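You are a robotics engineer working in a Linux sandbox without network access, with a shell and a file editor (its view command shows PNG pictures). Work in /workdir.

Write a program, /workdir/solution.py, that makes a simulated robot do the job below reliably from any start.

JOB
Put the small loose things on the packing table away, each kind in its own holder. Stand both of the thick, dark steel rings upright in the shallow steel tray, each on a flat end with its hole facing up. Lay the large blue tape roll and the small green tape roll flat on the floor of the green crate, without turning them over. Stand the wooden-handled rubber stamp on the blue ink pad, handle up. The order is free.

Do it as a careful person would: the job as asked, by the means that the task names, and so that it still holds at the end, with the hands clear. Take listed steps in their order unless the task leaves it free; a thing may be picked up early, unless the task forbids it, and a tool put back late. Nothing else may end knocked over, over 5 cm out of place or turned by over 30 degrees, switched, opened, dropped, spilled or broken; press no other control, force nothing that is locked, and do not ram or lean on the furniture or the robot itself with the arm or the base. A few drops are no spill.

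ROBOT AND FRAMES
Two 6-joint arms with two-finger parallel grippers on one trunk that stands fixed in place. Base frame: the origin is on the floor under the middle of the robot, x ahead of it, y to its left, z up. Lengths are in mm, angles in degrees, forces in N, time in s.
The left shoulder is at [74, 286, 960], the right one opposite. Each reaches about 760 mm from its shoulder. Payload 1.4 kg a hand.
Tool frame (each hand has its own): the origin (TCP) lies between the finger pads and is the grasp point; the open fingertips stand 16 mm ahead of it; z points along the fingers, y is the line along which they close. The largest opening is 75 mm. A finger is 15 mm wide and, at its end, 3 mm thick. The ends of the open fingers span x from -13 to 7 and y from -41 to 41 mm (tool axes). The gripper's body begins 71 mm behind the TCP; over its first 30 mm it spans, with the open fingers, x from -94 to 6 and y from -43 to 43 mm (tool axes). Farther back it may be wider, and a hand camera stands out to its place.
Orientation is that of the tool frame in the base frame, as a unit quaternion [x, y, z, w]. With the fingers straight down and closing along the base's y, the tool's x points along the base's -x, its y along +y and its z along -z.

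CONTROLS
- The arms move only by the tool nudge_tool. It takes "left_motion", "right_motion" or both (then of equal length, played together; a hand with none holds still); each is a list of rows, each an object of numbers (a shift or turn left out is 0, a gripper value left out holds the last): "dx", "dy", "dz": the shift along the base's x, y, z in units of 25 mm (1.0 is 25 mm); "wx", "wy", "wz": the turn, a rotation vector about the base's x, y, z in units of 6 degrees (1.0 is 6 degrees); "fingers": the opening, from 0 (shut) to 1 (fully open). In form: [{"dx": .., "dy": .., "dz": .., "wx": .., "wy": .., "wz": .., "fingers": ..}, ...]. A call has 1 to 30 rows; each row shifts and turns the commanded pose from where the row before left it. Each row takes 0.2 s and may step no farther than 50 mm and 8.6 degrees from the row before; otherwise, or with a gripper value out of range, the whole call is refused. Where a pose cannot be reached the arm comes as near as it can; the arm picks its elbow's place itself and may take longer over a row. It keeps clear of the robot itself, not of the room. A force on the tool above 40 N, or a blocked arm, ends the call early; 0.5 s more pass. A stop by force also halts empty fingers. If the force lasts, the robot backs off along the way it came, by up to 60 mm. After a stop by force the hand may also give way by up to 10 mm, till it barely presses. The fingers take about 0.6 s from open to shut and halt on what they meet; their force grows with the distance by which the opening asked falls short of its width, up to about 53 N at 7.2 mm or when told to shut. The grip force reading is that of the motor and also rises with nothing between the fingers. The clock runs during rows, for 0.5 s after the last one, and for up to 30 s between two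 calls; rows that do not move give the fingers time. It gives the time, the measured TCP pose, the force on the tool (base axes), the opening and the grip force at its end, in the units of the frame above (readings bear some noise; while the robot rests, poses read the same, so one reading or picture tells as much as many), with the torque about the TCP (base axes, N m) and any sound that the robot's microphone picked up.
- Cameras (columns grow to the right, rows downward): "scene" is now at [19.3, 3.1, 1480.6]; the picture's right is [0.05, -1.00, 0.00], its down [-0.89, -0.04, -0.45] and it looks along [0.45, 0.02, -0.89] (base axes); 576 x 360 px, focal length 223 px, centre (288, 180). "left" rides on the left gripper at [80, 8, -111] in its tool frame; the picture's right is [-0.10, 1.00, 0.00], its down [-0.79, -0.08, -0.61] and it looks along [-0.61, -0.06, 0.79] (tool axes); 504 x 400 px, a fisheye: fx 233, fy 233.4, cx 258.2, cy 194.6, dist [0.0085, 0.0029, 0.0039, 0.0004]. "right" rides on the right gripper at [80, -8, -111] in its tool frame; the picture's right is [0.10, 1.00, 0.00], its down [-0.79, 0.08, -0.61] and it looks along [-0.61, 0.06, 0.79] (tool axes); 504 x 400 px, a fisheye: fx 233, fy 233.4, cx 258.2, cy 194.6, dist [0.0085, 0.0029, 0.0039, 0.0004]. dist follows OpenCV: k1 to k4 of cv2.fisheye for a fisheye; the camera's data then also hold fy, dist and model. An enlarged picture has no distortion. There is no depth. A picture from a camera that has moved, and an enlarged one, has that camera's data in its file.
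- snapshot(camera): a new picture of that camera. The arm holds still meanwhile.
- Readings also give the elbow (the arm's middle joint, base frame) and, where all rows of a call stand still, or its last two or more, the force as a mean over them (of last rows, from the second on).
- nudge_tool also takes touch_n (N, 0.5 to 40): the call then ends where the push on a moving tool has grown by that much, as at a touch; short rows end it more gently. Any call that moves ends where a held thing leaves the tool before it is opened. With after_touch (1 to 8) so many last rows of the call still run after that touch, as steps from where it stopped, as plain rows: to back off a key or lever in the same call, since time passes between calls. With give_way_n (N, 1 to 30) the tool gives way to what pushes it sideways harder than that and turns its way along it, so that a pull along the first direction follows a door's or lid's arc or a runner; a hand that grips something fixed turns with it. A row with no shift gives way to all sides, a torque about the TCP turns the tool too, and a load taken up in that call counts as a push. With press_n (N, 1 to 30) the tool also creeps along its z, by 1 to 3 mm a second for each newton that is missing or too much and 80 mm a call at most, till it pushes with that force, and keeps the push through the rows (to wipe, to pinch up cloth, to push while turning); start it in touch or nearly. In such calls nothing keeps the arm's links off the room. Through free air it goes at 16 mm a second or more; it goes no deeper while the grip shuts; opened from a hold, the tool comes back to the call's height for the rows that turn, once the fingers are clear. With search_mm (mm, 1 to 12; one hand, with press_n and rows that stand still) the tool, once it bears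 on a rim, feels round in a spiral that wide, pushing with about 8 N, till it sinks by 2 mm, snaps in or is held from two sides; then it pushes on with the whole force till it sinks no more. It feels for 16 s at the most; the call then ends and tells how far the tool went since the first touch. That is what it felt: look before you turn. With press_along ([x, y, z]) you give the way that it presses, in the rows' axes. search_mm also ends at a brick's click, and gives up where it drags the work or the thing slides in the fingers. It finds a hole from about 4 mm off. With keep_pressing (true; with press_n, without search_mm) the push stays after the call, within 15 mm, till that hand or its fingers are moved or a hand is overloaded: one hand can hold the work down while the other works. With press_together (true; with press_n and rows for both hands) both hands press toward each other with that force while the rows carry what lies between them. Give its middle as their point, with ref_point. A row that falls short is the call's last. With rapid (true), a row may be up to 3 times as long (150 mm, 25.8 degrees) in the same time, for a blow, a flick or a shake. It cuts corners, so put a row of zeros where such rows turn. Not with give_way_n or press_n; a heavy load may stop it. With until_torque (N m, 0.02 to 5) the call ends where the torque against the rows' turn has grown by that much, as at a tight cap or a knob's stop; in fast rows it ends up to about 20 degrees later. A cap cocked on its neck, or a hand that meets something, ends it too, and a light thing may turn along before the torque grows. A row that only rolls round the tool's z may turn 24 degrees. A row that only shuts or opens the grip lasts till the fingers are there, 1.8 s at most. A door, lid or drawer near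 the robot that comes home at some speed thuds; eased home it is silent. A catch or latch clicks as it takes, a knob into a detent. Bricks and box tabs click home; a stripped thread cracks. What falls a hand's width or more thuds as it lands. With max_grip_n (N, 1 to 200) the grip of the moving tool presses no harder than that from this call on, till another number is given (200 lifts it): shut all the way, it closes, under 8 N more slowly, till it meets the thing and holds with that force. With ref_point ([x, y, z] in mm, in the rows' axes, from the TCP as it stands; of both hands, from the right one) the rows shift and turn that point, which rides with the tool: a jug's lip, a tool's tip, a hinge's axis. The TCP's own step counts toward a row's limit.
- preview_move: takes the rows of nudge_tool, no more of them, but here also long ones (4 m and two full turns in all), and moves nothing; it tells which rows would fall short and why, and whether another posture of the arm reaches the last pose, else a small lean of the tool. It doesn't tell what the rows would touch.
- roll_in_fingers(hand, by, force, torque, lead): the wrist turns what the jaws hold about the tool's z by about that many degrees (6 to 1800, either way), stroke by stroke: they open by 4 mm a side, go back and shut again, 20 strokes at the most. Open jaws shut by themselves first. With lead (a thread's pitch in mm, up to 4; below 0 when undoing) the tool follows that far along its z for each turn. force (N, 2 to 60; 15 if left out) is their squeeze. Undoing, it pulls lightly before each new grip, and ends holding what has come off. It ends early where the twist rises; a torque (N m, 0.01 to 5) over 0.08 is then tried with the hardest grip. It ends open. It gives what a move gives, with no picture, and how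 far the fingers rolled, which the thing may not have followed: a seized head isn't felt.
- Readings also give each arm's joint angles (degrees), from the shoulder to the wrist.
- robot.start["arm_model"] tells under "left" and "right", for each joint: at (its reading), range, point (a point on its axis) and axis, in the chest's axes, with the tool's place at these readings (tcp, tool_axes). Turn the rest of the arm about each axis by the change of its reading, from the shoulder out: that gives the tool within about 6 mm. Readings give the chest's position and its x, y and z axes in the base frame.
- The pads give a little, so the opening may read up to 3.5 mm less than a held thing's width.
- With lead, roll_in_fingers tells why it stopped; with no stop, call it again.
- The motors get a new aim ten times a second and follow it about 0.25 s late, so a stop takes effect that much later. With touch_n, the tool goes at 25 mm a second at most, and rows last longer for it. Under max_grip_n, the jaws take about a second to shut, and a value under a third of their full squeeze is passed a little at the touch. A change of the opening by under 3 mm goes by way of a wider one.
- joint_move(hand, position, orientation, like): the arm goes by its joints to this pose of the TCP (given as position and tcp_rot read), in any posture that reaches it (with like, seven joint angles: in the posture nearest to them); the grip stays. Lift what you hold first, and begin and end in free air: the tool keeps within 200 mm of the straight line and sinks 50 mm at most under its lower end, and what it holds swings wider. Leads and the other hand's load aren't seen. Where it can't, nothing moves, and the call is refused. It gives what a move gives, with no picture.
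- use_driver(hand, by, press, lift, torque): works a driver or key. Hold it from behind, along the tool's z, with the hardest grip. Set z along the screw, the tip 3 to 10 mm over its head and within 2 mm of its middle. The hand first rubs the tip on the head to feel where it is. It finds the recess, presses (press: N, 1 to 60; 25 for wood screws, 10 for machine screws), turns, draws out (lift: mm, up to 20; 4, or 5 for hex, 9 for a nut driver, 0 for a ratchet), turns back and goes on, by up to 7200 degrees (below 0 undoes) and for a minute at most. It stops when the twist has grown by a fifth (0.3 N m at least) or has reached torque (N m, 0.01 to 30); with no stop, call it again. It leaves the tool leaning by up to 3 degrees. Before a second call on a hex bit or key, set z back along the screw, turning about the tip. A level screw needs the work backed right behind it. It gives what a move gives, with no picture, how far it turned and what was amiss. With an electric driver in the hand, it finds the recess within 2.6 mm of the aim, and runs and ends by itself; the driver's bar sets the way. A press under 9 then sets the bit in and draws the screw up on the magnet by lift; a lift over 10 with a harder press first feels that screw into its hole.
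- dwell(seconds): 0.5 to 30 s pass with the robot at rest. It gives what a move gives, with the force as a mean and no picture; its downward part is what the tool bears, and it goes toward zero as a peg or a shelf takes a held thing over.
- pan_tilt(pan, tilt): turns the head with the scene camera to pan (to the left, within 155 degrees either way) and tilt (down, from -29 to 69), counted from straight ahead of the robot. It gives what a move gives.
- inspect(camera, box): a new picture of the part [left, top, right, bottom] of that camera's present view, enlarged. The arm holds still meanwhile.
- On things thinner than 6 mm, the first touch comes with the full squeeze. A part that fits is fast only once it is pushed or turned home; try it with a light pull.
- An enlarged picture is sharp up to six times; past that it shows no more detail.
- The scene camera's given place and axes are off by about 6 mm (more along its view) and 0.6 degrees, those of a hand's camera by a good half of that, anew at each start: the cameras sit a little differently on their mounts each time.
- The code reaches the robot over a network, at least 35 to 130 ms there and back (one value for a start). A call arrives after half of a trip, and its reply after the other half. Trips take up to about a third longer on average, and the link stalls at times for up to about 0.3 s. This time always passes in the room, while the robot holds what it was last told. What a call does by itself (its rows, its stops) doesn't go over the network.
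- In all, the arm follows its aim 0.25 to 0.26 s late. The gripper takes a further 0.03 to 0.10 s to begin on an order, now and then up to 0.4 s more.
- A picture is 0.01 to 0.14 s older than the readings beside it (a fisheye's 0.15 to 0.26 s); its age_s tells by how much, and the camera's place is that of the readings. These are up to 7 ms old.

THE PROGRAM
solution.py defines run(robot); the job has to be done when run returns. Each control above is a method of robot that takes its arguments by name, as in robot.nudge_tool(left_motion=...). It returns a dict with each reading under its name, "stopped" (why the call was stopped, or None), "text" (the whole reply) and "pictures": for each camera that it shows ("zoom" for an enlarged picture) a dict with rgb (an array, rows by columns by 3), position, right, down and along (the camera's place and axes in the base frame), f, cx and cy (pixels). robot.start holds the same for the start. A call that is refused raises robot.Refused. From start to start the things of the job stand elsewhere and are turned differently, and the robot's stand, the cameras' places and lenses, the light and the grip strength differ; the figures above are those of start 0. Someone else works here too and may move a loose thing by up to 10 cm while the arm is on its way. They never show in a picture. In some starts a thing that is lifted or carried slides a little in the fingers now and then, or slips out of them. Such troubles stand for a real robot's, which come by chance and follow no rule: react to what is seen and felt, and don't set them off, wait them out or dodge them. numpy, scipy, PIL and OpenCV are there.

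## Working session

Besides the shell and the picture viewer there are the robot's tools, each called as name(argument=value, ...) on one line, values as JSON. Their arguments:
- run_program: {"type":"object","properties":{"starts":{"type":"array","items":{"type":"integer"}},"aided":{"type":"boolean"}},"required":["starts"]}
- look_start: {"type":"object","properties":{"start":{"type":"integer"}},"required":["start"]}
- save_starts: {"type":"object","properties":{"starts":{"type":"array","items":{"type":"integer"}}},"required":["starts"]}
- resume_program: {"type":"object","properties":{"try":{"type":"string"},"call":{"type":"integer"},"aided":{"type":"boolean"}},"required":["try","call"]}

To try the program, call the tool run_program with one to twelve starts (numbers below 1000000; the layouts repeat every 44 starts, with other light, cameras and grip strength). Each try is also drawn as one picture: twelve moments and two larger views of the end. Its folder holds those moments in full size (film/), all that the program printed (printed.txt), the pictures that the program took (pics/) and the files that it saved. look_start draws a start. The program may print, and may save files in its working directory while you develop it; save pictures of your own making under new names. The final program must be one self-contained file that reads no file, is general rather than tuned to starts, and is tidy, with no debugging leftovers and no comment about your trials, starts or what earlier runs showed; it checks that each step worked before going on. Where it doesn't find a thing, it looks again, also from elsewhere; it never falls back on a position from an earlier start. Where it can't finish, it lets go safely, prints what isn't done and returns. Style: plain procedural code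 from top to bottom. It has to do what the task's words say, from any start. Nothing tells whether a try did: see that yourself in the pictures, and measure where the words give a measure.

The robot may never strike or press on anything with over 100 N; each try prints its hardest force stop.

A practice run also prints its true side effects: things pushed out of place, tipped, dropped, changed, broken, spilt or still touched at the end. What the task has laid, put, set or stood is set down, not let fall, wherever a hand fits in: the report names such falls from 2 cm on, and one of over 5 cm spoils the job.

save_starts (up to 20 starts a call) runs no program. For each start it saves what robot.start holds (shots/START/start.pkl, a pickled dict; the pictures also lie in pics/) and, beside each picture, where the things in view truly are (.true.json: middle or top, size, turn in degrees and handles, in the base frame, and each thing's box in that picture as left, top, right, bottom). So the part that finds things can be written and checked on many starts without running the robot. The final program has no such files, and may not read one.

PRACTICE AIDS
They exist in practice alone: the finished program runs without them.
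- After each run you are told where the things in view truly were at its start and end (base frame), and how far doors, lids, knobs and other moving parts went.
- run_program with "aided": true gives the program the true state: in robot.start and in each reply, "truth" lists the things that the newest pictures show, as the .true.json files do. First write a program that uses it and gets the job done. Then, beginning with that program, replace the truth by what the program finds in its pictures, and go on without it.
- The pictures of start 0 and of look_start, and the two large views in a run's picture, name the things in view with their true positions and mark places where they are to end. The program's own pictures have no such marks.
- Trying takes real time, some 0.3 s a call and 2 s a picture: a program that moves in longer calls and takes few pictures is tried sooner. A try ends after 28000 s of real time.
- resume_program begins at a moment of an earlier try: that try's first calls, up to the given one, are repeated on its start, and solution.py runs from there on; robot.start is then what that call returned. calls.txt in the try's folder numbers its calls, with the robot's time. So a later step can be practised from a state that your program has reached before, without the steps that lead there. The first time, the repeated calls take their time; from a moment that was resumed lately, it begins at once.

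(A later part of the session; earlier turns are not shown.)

```bash
cd /workdir && wc -l src/*.py solution.py && cat src/a_head.py && cat src/b_vision.py
```

```text
   157 src/a_head.py
   383 src/b_vision.py
   354 src/c_arm.py
   265 src/d_plan.py
   404 src/e_job.py
  1510 solution.py
  3073 total
"""Put the steel rings, the tape rolls and the rubber stamp away.

The head camera maps the table. Each hand picture is then matched to that map, which
corrects both the map and a running estimate of the arm's own errors. Grips and
set-downs are chosen by trying many hand poses against the reach and the obstacles.
Lengths are in mm, angles in degrees, and poses are 4 x 4 matrices.
"""
import cv2
import numpy as np
from scipy.spatial.transform import Rotation
import pickle, time  #DBG
np.set_printoptions(precision=1, suppress=True, linewidth=200)  #DBG

TABLE = 750.0

# Half length, half width, corner radius and height of each kind of thing.
SHAPES = {
    'bush': (24, 24, 24, 30),
    'blue': (56, 56, 56, 25),
    'green': (31, 31, 31, 19),
    'stamp': (31, 16, 3, 78),
    'pad': (55, 72, 2, 16),
    'tray': (100, 65, 7, 25),
    'crate': (150, 103, 16, 130),
}
NAMES = {'bush': 'steel ring', 'blue': 'blue tape roll', 'green': 'green tape roll',
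         'stamp': 'rubber stamp', 'pad': 'ink pad', 'tray': 'steel tray', 'crate': 'crate'}
COUNTS = {'crate': 1, 'pad': 1, 'tray': 1, 'blue': 1, 'green': 1, 'stamp': 1, 'bush': 2}
TAPES = ('blue', 'green')
RINGS = ('bush',) + TAPES
HOLDERS = {'stamp': 'pad', 'bush': 'tray', 'blue': 'crate', 'green': 'crate'}
WALLS = {'tray': 4, 'crate': 18}
KNOB_HEIGHT, KNOB_RADIUS = 61.5, 15.5
# Middle (along y), half length, half width and height of each holder's floor.
FLOORS = {'pad': (-36, 50, 31, 14), 'tray': (0, 95, 60, 3), 'crate': (0, 132, 84, 9)}


class Setback(Exception):
    """A step did not work out, and the job has to be planned again."""


# ---------------------------------------------------------------- geometry

def unit(vectors):
    return vectors / (np.linalg.norm(vectors, axis=-1, keepdims=True) + 1e-12)


def shift(x=0.0, y=0.0, z=0.0):
    place = np.stack(np.broadcast_arrays(x, y, z), -1)
    pose = np.tile(np.eye(4), place.shape[:-1] + (1, 1))
    pose[..., :3, 3] = place
    return pose


def spin(vectors):
    vectors = np.asarray(vectors, float)
    pose = np.tile(np.eye(4), vectors.shape[:-1] + (1, 1))
    turns = Rotation.from_rotvec(np.radians(vectors.reshape(-1, 3))).as_matrix()
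    pose[..., :3, :3] = turns.reshape(vectors.shape + (3,))
    return pose


def turn(axis, angles):
    return spin(np.multiply.outer(angles, np.eye(3)['xyz'.index(axis)]))


def twist(change):
    """The pose for a shift and a rotation vector."""
    return shift(*change[:3]) @ spin(change[3:])


def untwist(pose):
    return np.r_[pose[:3, 3], np.degrees(Rotation.from_matrix(pose[:3, :3]).as_rotvec())]


def between(first, second):
    """The second pose as seen from the first."""
    return np.linalg.inv(first) @ second


def apply(pose, points):
    return points @ pose[..., :3, :3].swapaxes(-1, -2) + pose[..., None, :3, 3]


def localise(pose, points):
    return (points - pose[:3, 3]) @ pose[:3, :3]


def distance(first, second):
    return np.linalg.norm(first[..., :3, 3] - second[..., :3, 3], axis=-1)


def heading(pose):
    return np.degrees(np.arctan2(pose[1, 0], pose[0, 0]))


def lean(pose):
    return np.degrees(np.arccos(np.clip(pose[2, 2], -1, 1)))


def grid(*axes):
    return np.stack(np.meshgrid(*axes, indexing='ij'), -1).reshape(-1, len(axes))


def circle(radius, z, count=48):
    angles = (np.arange(count) + 0.5) * 2 * np.pi / count
    return np.c_[radius * np.cos(angles), radius * np.sin(angles), np.full(count, z)]


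def slab(half_length, half_width, radius, *heights):
    """Points round a rectangle with rounded corners, at each of the heights."""
    corners = np.vstack([circle(radius, z, 16) for z in heights])
    return corners + np.sign(corners) * [half_length - radius, half_width - radius, 0]


def footprint_gap(kind, points):
    """Level distance of points, given in a thing's frame, from its outline."""
    half_length, half_width, radius, _ = SHAPES[kind]
    x = abs(points[..., 0]) - half_length + radius
    y = abs(points[..., 1]) - half_width + radius
    return np.hypot(np.maximum(x, 0), np.maximum(y, 0)) + np.minimum(np.maximum(x, y), 0) - radius


def surface_gap(thing, points):
    """Distance of points from a thing; tray and crate count as walls only."""
    points = localise(thing['pose'], points)
    side = footprint_gap(thing['kind'], points)
    if thing['kind'] in WALLS:
        side = np.maximum(side, -side - WALLS[thing['kind']])
    above = points[..., 2] - SHAPES[thing['kind']][3]
    return (np.hypot(np.maximum(side, 0), np.maximum(above, 0))
            + np.minimum(np.maximum(side, above), 0))


def floor_gap(holder, points):
    """How far points lie inside the edge of a holder's floor."""
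    middle, half_length, half_width, _ = FLOORS[holder['kind']]
    points = localise(holder['pose'], points)
    return np.minimum(half_length - abs(points[..., 0]), half_width - abs(points[..., 1] - middle))


def rest_pose(kind, pose, things):
    """The pose made level, on the table or on the floor of the holder beneath it."""
    height = TABLE
    for holder in things:
        if kind in HOLDERS and holder['kind'] in FLOORS and floor_gap(holder, pose[:3, 3]) > 0:
            height = TABLE + FLOORS[holder['kind']][3]
    return shift(pose[0, 3], pose[1, 3], height) @ turn('z', heading(pose))


def lay_on_map(thing, things):
    """Bring a thing to its rest pose, unless it has fallen and leans or lies on something."""
    rest = rest_pose(thing['kind'], thing['pose'], things)
    if not thing['fallen'] or (lean(thing['pose']) < 7 and distance(thing['pose'], rest) < 8):
        thing.update(pose=rest, fallen=False)


# ---------------------------------------------------------------- what things look like

BLUE, GREEN, LIME, WOOD, LIGHT = range(5)
CHANNELS = np.array([[-1.0, -1.0, 2.0], [-3.3, 3.3, 0.0], [1.0, 2.5, -3.5],
                     [2.8, 0.0, -2.8], [1.5, 1.5, 1.5]], np.float32)
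COLOURS = {'blue': BLUE, 'pad': BLUE, 'green': GREEN, 'crate': GREEN, 'stamp': WOOD}
GOOD_MATCH = 0.45


def pierces(eye, points, half_length, half_width, bottom, top):
    """Whether the sight lines from the eye to the points pass through a box."""
    rays = np.where(abs(points - eye) < 1e-6, 1e-6, points - eye)
    low = ([-half_length, -half_width, bottom] - eye) / rays
    high = ([half_length, half_width, top] - eye) / rays
    enter, leave = np.minimum(low, high).max(-1), np.maximum(low, high).min(-1)
    return (enter < leave) & (leave > 0) & (enter < 1)


def crosses(eye, points, half_length, half_width, z):
    """Whether the sight lines through the points cross a level rectangle."""
    rise = np.minimum(points[:, 2:] - eye[2], -1e-6)
    hits = eye + (points - eye) * (z - eye[2]) / rise
    return (abs(hits[:, :2]) < [half_length, half_width]).all(1)


def grazes(eye, points, z, radius):
    """Whether the sight lines through the points pass a ball on the thing's axis."""
    return np.linalg.norm(np.cross(unit(points - eye), [0, 0, z] - eye), axis=-1) < radius


def view_axes(eye, point):
    ahead = unit(point - eye)
    across = unit(np.cross([0.6, 0.8, 0.01], ahead))
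    return np.array([across, np.cross(ahead, across), ahead])


def outline(points, eye, count, channel, sign, keep=None):
    """Edge points, their directions and their channel, round a convex body seen from eye.

    The sign tells whether the channel is higher (1) or lower (-1) inside the outline.
    """
    seen = (points - eye) @ view_axes(eye, points.mean(0)).T
    flat = (1000 * seen[:, :2] / np.maximum(seen[:, 2:], 1)).astype(np.float32)
    hull = cv2.convexHull(flat, returnPoints=False)[:, 0]
    loop = points[np.r_[hull, hull[0]]]
    length = np.r_[0, np.cumsum(np.linalg.norm(np.diff(loop, axis=0), axis=1))]
    stops = np.add.outer([0, -0.3, 0.3], (np.arange(count) + 0.5) / count * length[-1])
    here, behind, ahead = np.stack([np.interp(stops, length, axis) for axis in loop.T], -1)
    kept = np.ones(count, bool) if keep is None else keep(here)
    return here[kept], sign * unit(ahead - behind)[kept], np.full(kept.sum(), channel)


def bush_edges(eye):
    top = circle(24, 30)
    return [outline(circle(13.7, 30), eye, 32, LIGHT, -1),
            outline(top, eye, 24, LIGHT, 1,
                    lambda p: ((eye - p) * p)[:, :2].sum(1) > 2.4 * eye[2]),
            outline(np.vstack([top, circle(24, 0)]), eye, 24, LIGHT, -1,
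                    lambda p: p[:, 2] < 27)]


def blue_edges(eye):
    return [outline(np.vstack([circle(56, 0), circle(56, 25)]), eye, 48, BLUE, 1),
            outline(circle(41.4, 25), eye, 40, BLUE, -1)]


def green_edges(eye):
    return [outline(np.vstack([circle(31, 0), circle(31, 19)]), eye, 40, LIME, 1),
            outline(circle(20.7, 19), eye, 32, GREEN, -1)]


def stamp_edges(eye):
    knob = np.array([0, 0, KNOB_HEIGHT])
    sine = min(KNOB_RADIUS / np.linalg.norm(knob - eye), 0.9)
    ball = knob + circle(KNOB_RADIUS * np.sqrt(1 - sine ** 2), -KNOB_RADIUS * sine) @ view_axes(eye, knob)
    block = np.vstack([slab(30.6, 14.5, 3, 6.1, 16.3), slab(28.6, 12.5, 3, 18.3)])

    def free_of_neck(points):
        return ~np.any([grazes(eye, points, z, 10) for z in (25, 33, 42)], 0)

    def free_of_handle(points):
        return free_of_neck(points) & ~grazes(eye, points, knob[2], 19)

    return [outline(ball, eye, 32, WOOD, 1,
                    lambda p: free_of_neck(p) & ~pierces(eye, 3 * p - 2 * eye, 33, 18, 0, 23)),
            outline(block, eye, 48, WOOD, 1, lambda p: free_of_handle(p) & (p[:, 2] > 7)),
            outline(block, eye, 48, LIGHT, 1, lambda p: free_of_handle(p) & (p[:, 2] <= 7))]


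def pad_edges(eye):
    felt = np.array([0, FLOORS['pad'][0], 0])
    return [outline(slab(50.5, 31.4, 1, 13.6) + felt, eye, 56, BLUE, 1,
                    lambda p: crosses(eye - felt, p - felt, 53.5, 34.5, 16)),
            outline(slab(55, 72, 2, 0, 8), eye, 32, LIGHT, -1, lambda p: p[:, 1] > 5)]


def tray_edges(eye):
    return [outline(slab(99, 64, 7, 0, 25), eye, 72, LIGHT, -1),
            outline(slab(96, 62, 5, 5), eye, 60, LIGHT, 1,
                    lambda p: crosses(eye, p, 97, 62, 25)),
            outline(slab(99, 64, 6, 23), eye, 60, LIGHT, 1,
                    lambda p: crosses(eye, p, 92, 57, 3))]


def crate_edges(eye):
    outside = eye[2] > 160 or footprint_gap('crate', eye) > 30
    return [outline(slab(150, 102.7, 16, 116.5, 128.4), eye, 110, GREEN, 1,
                    lambda p: outside & ~pierces(eye, 5 * p - 4 * eye, 147, 100, 0, 110)),
            outline(slab(142.5, 95.2, 14, 1.8, 8), eye, 110, GREEN, 1,
                    lambda p: outside & ~pierces(eye, 5 * p - 4 * eye, 152, 105, 20, 132)),
            outline(slab(133.7, 84.5, 8, 128.3), eye, 70, LIGHT, -1,
                    lambda p: (eye[2] > 170) & crosses(eye, p, 133, 85, 113))]


def finger_edges(eye):
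    """The outline of the wide open fingers, in the tool frame."""
    inner = np.array([[-8, 37.5, 12], [-18, 37.5, 0], [-25.5, 37.5, -12], [-33, 37.5, -24]])
    outer = np.array([[7, 56.7, -40], [7, 49.9, -24], [7, 44.4, -10], [7, 42.3, 2], [7, 40.3, 13]])
    parts = []
    for side in (1, -1):
        for line in (inner, outer):
            stops = np.linspace(0, len(line) - 1, 16)
            points = np.stack([np.interp(stops, range(len(line)), axis) for axis in line.T], -1)
            points[:, 1] *= side
            parts.append((points, side * unit(np.gradient(points, axis=0)), np.full(16, LIGHT)))
    return parts


EDGES = {'bush': bush_edges, 'blue': blue_edges, 'green': green_edges, 'stamp': stamp_edges,
         'pad': pad_edges, 'tray': tray_edges, 'crate': crate_edges, 'fingers': finger_edges}


def edges_of(kind, pose, eye):
    parts = EDGES[kind](localise(pose, eye))
    points, directions, channels = (np.concatenate(part) for part in zip(*parts))
    return apply(pose, points), directions @ pose[:3, :3].T, channels


def hides(thing, eye, points):
    eye, points = localise(thing['pose'], eye), localise(thing['pose'], points)
    half_length, half_width, radius, height = SHAPES[thing['kind']]
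    if thing['kind'] in RINGS:
        return np.any([pierces(eye, points, a * radius, b * radius, 0, height)
                       for a, b in ((1, 0.45), (0.8, 0.8), (0.45, 1))], 0)
    if thing['kind'] == 'stamp':
        return (pierces(eye, points, half_length, half_width, 0, 19)
                | pierces(eye, points, 15, 15, 0, height))
    wall = WALLS.get(thing['kind'], 0)
    within = (footprint_gap(thing['kind'], points) < -wall) | (points[:, 2] > height)
    through = crosses(eye, points, half_length - wall, half_width - wall, min(height, eye[2]))
    return pierces(eye, points, half_length, half_width, 0, height) & ~(within & through)


# ---------------------------------------------------------------- measuring in pictures

def make_view(picture, pose):
    rgb = cv2.GaussianBlur(picture['rgb'].astype(np.float32), (0, 0), 0.7)
    brightness = cv2.GaussianBlur(rgb.mean(2), (0, 0), 14) + 10
    return {'maps': np.ascontiguousarray((rgb @ CHANNELS.T).transpose(2, 0, 1) / brightness),
            'rgb': picture['rgb'],  #DBG
            'blind': np.zeros(brightness.shape, np.uint8),
            'pose': pose,
            'focal': np.array([picture['f'], picture.get('fy', picture['f'])]),
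            'centre': np.array([picture['cx'], picture['cy']]) - 0.5,
            'fisheye': picture.get('dist')}


def pixels(view, points):
    """Where points, given in the camera's frame, appear in the picture."""
    if view['fisheye'] is None:
        scale = 1 / np.maximum(points[..., 2], 1e-3)
    else:
        radius = np.hypot(points[..., 0], points[..., 1]) + 1e-9
        angle = np.arctan2(radius, points[..., 2])
        scale = angle * np.polyval(np.r_[view['fisheye'][::-1], 1], angle ** 2) / radius
    return view['centre'] + view['focal'] * points[..., :2] * scale[..., None]


def project(view, points):
    return pixels(view, localise(view['pose'], points))


def edge_normals(view, points, directions):
    spots = project(view, points)
    along = unit(project(view, points + directions) - spots)
    return spots, np.c_[-along[:, 1], along[:, 0]]


def sample(maps, channels, spots):
    _, height, width = maps.shape
    x = np.clip(spots[..., 0], 0, width - 1).astype(np.float32)
    y = (np.clip(spots[..., 1], 0, height - 1) + channels * height).astype(np.float32)
    return cv2.remap(maps.reshape(-1, width), x, y, cv2.INTER_LINEAR)


def in_sight(view, spots):
    height, width = view['blind'].shape
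    x = np.clip(spots[..., 0], 0, width - 1).astype(int)
    y = np.clip(spots[..., 1], 0, height - 1).astype(int)
    return (x > 2) & (x < width - 3) & (y > 2) & (y < height - 3) & (view['blind'][y, x] == 0)


def contrast(view, channels, spots, normals, width):
    """How well the picture shows edges within width pixels of the spots."""
    step = (sample(view['maps'], channels, spots + width * normals)
            - sample(view['maps'], channels, spots - width * normals))
    return np.clip(step, -0.5, 1) * in_sight(view, spots)


def visible_edges(view, things, others):
    """The edges that should show, the index of the thing of each, and each thing's share."""
    eye = view['pose'][:3, 3]
    parts, shares = [(np.zeros((0, 3)), np.zeros((0, 3)), np.zeros(0, int), np.zeros(0, int))], []
    for index, thing in enumerate(things):
        points, directions, channels = edges_of(thing['kind'], thing['pose'], eye)
        shows = in_sight(view, project(view, points))
        for other in things + others:
            if other is not thing and shows.any():
                shows &= ~hides(other, eye, points)
        parts.append((points[shows], directions[shows], channels[shows], np.full(shows.sum(), index)))
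        shares.append(shows.sum() / max(len(shows), 1))
    return [np.concatenate(part) for part in zip(*parts)] + [shares]


def nearest_edges(view, channels, spots, normals, reach):
    """Offset along the normal and strength of the best edge within reach of each spot."""
    steps = np.arange(-reach - 1.5, reach + 1.6, 0.5)
    profile = sample(view['maps'], channels[:, None], spots[:, None] + steps[:, None] * normals[:, None])
    slope, steps = profile[:, 4:] - profile[:, :-4], steps[2:-2]
    best = np.clip((slope * (1 - 0.3 * (steps / reach) ** 2)).argmax(1), 1, len(steps) - 2)
    before, peak, after = (slope[np.arange(len(best)), best + k] for k in (-1, 0, 1))
    fraction = (before - after) / np.minimum(2 * (before - 2 * peak + after), -1e-6)
    return steps[best] + 0.5 * np.clip(fraction, -1, 1), peak


def spread(*deviations):
    return np.diag(np.square(np.array(deviations, float)))


FIXED = spread(*[0.001] * 6)
STANDING = spread(3, 3, 0.3, 0.1, 0.1, 2)
FALLEN = spread(4, 4, 4, 5, 5, 1)
ROUGHLY_PLACED = spread(10, 10, 0.3, 0.1, 0.1, 8)
ROUGHLY_FALLEN = spread(12, 12, 12, 15, 15, 1)
FREE = spread(6, 6, 6, 8, 8, 8)  #DBG


def map_doubts(things):
    return [FALLEN if thing['fallen'] else STANDING for thing in things]


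def fit(view, camera_doubt, things, doubts, others=(), start=None):
    """Move the camera and the things, within their covariances, onto the picture's edges.

    Gives the camera's change and what doubt remains of it, and copies of the things with
    their new poses, the share of their edges in sight and the share of those that match.
    """
    camera, poses = view['pose'], [thing['pose'] for thing in things]
    view, things = dict(view), [dict(thing) for thing in things]
    prior = np.zeros((6 + 6 * len(things),) * 2)
    for index, doubt in enumerate([camera_doubt] + doubts):
        prior[6 * index:6 * index + 6, 6 * index:6 * index + 6] = np.linalg.inv(doubt)
    state = np.zeros(len(prior)) if start is None else np.r_[start, np.zeros(6 * len(things))]
    information, matches, owners = prior, np.zeros(0), np.zeros(0)
    for reach in (10, 8, 6, 4, 3, 2, 2):
        view['pose'] = camera @ twist(state[:6])
        points, directions, channels, owners, shares = visible_edges(view, things, list(others))
        if not len(points):
            matches = np.zeros(0)
            break
        spots, normals = edge_normals(view, points, directions)
        errors, strengths = nearest_edges(view, channels, spots, normals, reach)
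        slopes = np.stack([((project(view, points + axis) - spots) * normals).sum(1)
                           for axis in np.eye(3)], -1)
        jacobian = np.zeros((len(points), len(prior)))
        for index, pose in enumerate([view['pose']] + [thing['pose'] for thing in things]):
            sign = (owners == index - 1) if index else -np.ones(len(points))
            local = sign[:, None] * slopes @ pose[:3, :3]
            levers = np.radians(np.cross(localise(pose, points), local))
            jacobian[:, 6 * index:6 * index + 6] = np.c_[local, levers]
        step = np.zeros(len(prior))
        for _ in range(4):
            misfit = (errors - jacobian @ step) / (0.4 * reach)
            weights = np.clip(strengths / 0.6, 0, 1) ** 2 / (1 + misfit ** 2) ** 2 / 3
            information = jacobian.T @ (weights[:, None] * jacobian) + prior
            step = np.linalg.solve(information, jacobian.T @ (weights * errors) - prior @ state)
        state += step
        for thing, pose, change in zip(things, poses, state[6:].reshape(-1, 6)):
            thing['pose'] = pose @ twist(change)
        matches = (strengths > 0.25) & (abs(errors) < 1.2)
    for index, thing in enumerate(things):
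        thing['share'] = shares[index]
        thing['match'] = matches[owners == index].sum() / max((owners == index).sum(), 12)
    return state[:6], np.linalg.inv(information)[:6, :6], things


def rough_aim(view, things, others, span):
    """The turn of the camera, within span degrees, that best lines the things up."""
    points, directions, channels, _, _ = visible_edges(view, things, list(others))
    if len(points) < 20:
        return np.zeros(6)
    points, directions, channels = points[::2], directions[::2], channels[::2]
    steps = np.arange(-np.ceil(span), span + 1)
    turns = grid(steps, steps, 2 * np.arange(-(span // 2), span // 2 + 1))
    spots = pixels(view, localise(view['pose'], points) @ spin(turns)[:, :3, :3])
    scores = contrast(view, channels, spots, edge_normals(view, points, directions)[1], 3)
    return np.r_[0, 0, 0, turns[scores.mean(1).argmax()]]


def candidates(view, kind, middle, span):
    """Likely poses of a thing within span of a point, the best first."""
    eye = view['pose'][:3, 3]
    step = {'crate': 8, 'tray': 6}.get(kind, 4)
    turns = {'crate': range(0, 180, 5), 'tray': range(0, 180, 5), 'pad': range(0, 360, 10),
             'stamp': range(0, 180, 15)}.get(kind, [0])
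    block = np.clip(0.2 * (eye[2] - middle[2]), 40, 120)
    inner = np.arange(-block / 2, block / 2, step)
    shifts = grid(inner, inner, [0])
    blocks = [np.arange(-(reach // block + 1), reach // block + 2) * block for reach in span]
    usual = np.median(view['maps'][:, ::4, ::4], (1, 2))
    found = []
    for centre in middle + grid(*blocks, [0]):
        spots = project(view, centre + shifts + [0, 0, 14])
        shows = in_sight(view, spots)
        if kind in COLOURS:
            shows &= sample(view['maps'], COLOURS[kind], spots[None])[0] > usual[COLOURS[kind]] + 0.7
        if not shows.any():
            continue
        width = max(1.5, 0.8 * step * view['focal'][0] / np.linalg.norm(centre - eye))
        for pose in shift(*centre) @ turn('z', turns):
            points, directions, channels = edges_of(kind, pose, eye)
            if len(points) < 20:
                continue
            some = np.linspace(0, len(points) - 1, 40).astype(int)
            normals = edge_normals(view, points[some], directions[some])[1]
            spots = project(view, points[some] + shifts[:, None])
            scores = contrast(view, channels[some], spots, normals, width).mean(1)
            for _ in range(2):
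                best = scores.argmax()
                found.append((scores[best], shift(*shifts[best]) @ pose))
                scores[np.linalg.norm(shifts - shifts[best], axis=1) < 30] = -1
    distinct = []
    for _, pose in sorted(found, key=lambda entry: -entry[0])[:200]:
        if all(distance(pose, other) > 15 for other in distinct):
            distinct.append(pose)
    return distinct[:6]


def best_fit(view, guesses, doubt, others, least_match):
    """The guess that fits the picture best and lies in none of the others, and its score."""
    best, best_score = None, 0
    for thing in guesses:
        for _ in range(2):
            thing, = fit(view, FIXED, [thing], [doubt], others)[2]
        middle = (thing['pose'] @ shift(z=12))[:3, 3]
        gaps = [surface_gap(other, middle) for other in others if other['kind'] != 'pad']
        score = thing['match'] * np.sqrt(thing['share'])
        if (min(gaps, default=99) > (-6 if thing['fallen'] else 8) and thing['share'] > 0.3
                and thing['match'] > least_match and score > best_score):
            best, best_score = thing, score
    return best, best_score


def detect(view, kind, middle, span, others):
    """Search the picture for a thing that is none of the others; None if it isn't there.

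    A tape roll that doesn't fit well lying flat may have fallen onto something.
    """
    guesses = [{'kind': kind, 'pose': rest_pose(kind, pose, others), 'fallen': False}
               for pose in candidates(view, kind, middle, span)]
    best, score = best_fit(view, guesses, ROUGHLY_PLACED, others,
                           0.65 if kind in TAPES else GOOD_MATCH)
    if kind in TAPES and (best is None or best['match'] < 0.85):
        tilts = spin([[0, 0, 0], [30, 0, 0], [-30, 0, 0], [0, 30, 0], [0, -30, 0]])
        guesses = [{'kind': kind, 'pose': pose @ tilt, 'fallen': True} for height in (20, 70, 130)
                   for pose in candidates(view, kind, middle + [0, 0, height], span)[:3]
                   for tilt in tilts]
        fallen, fallen_score = best_fit(view, guesses, ROUGHLY_FALLEN, others, 0.78)
        if fallen_score > score + 0.1:
            best = fallen
            lay_on_map(best, others)
    return best
```

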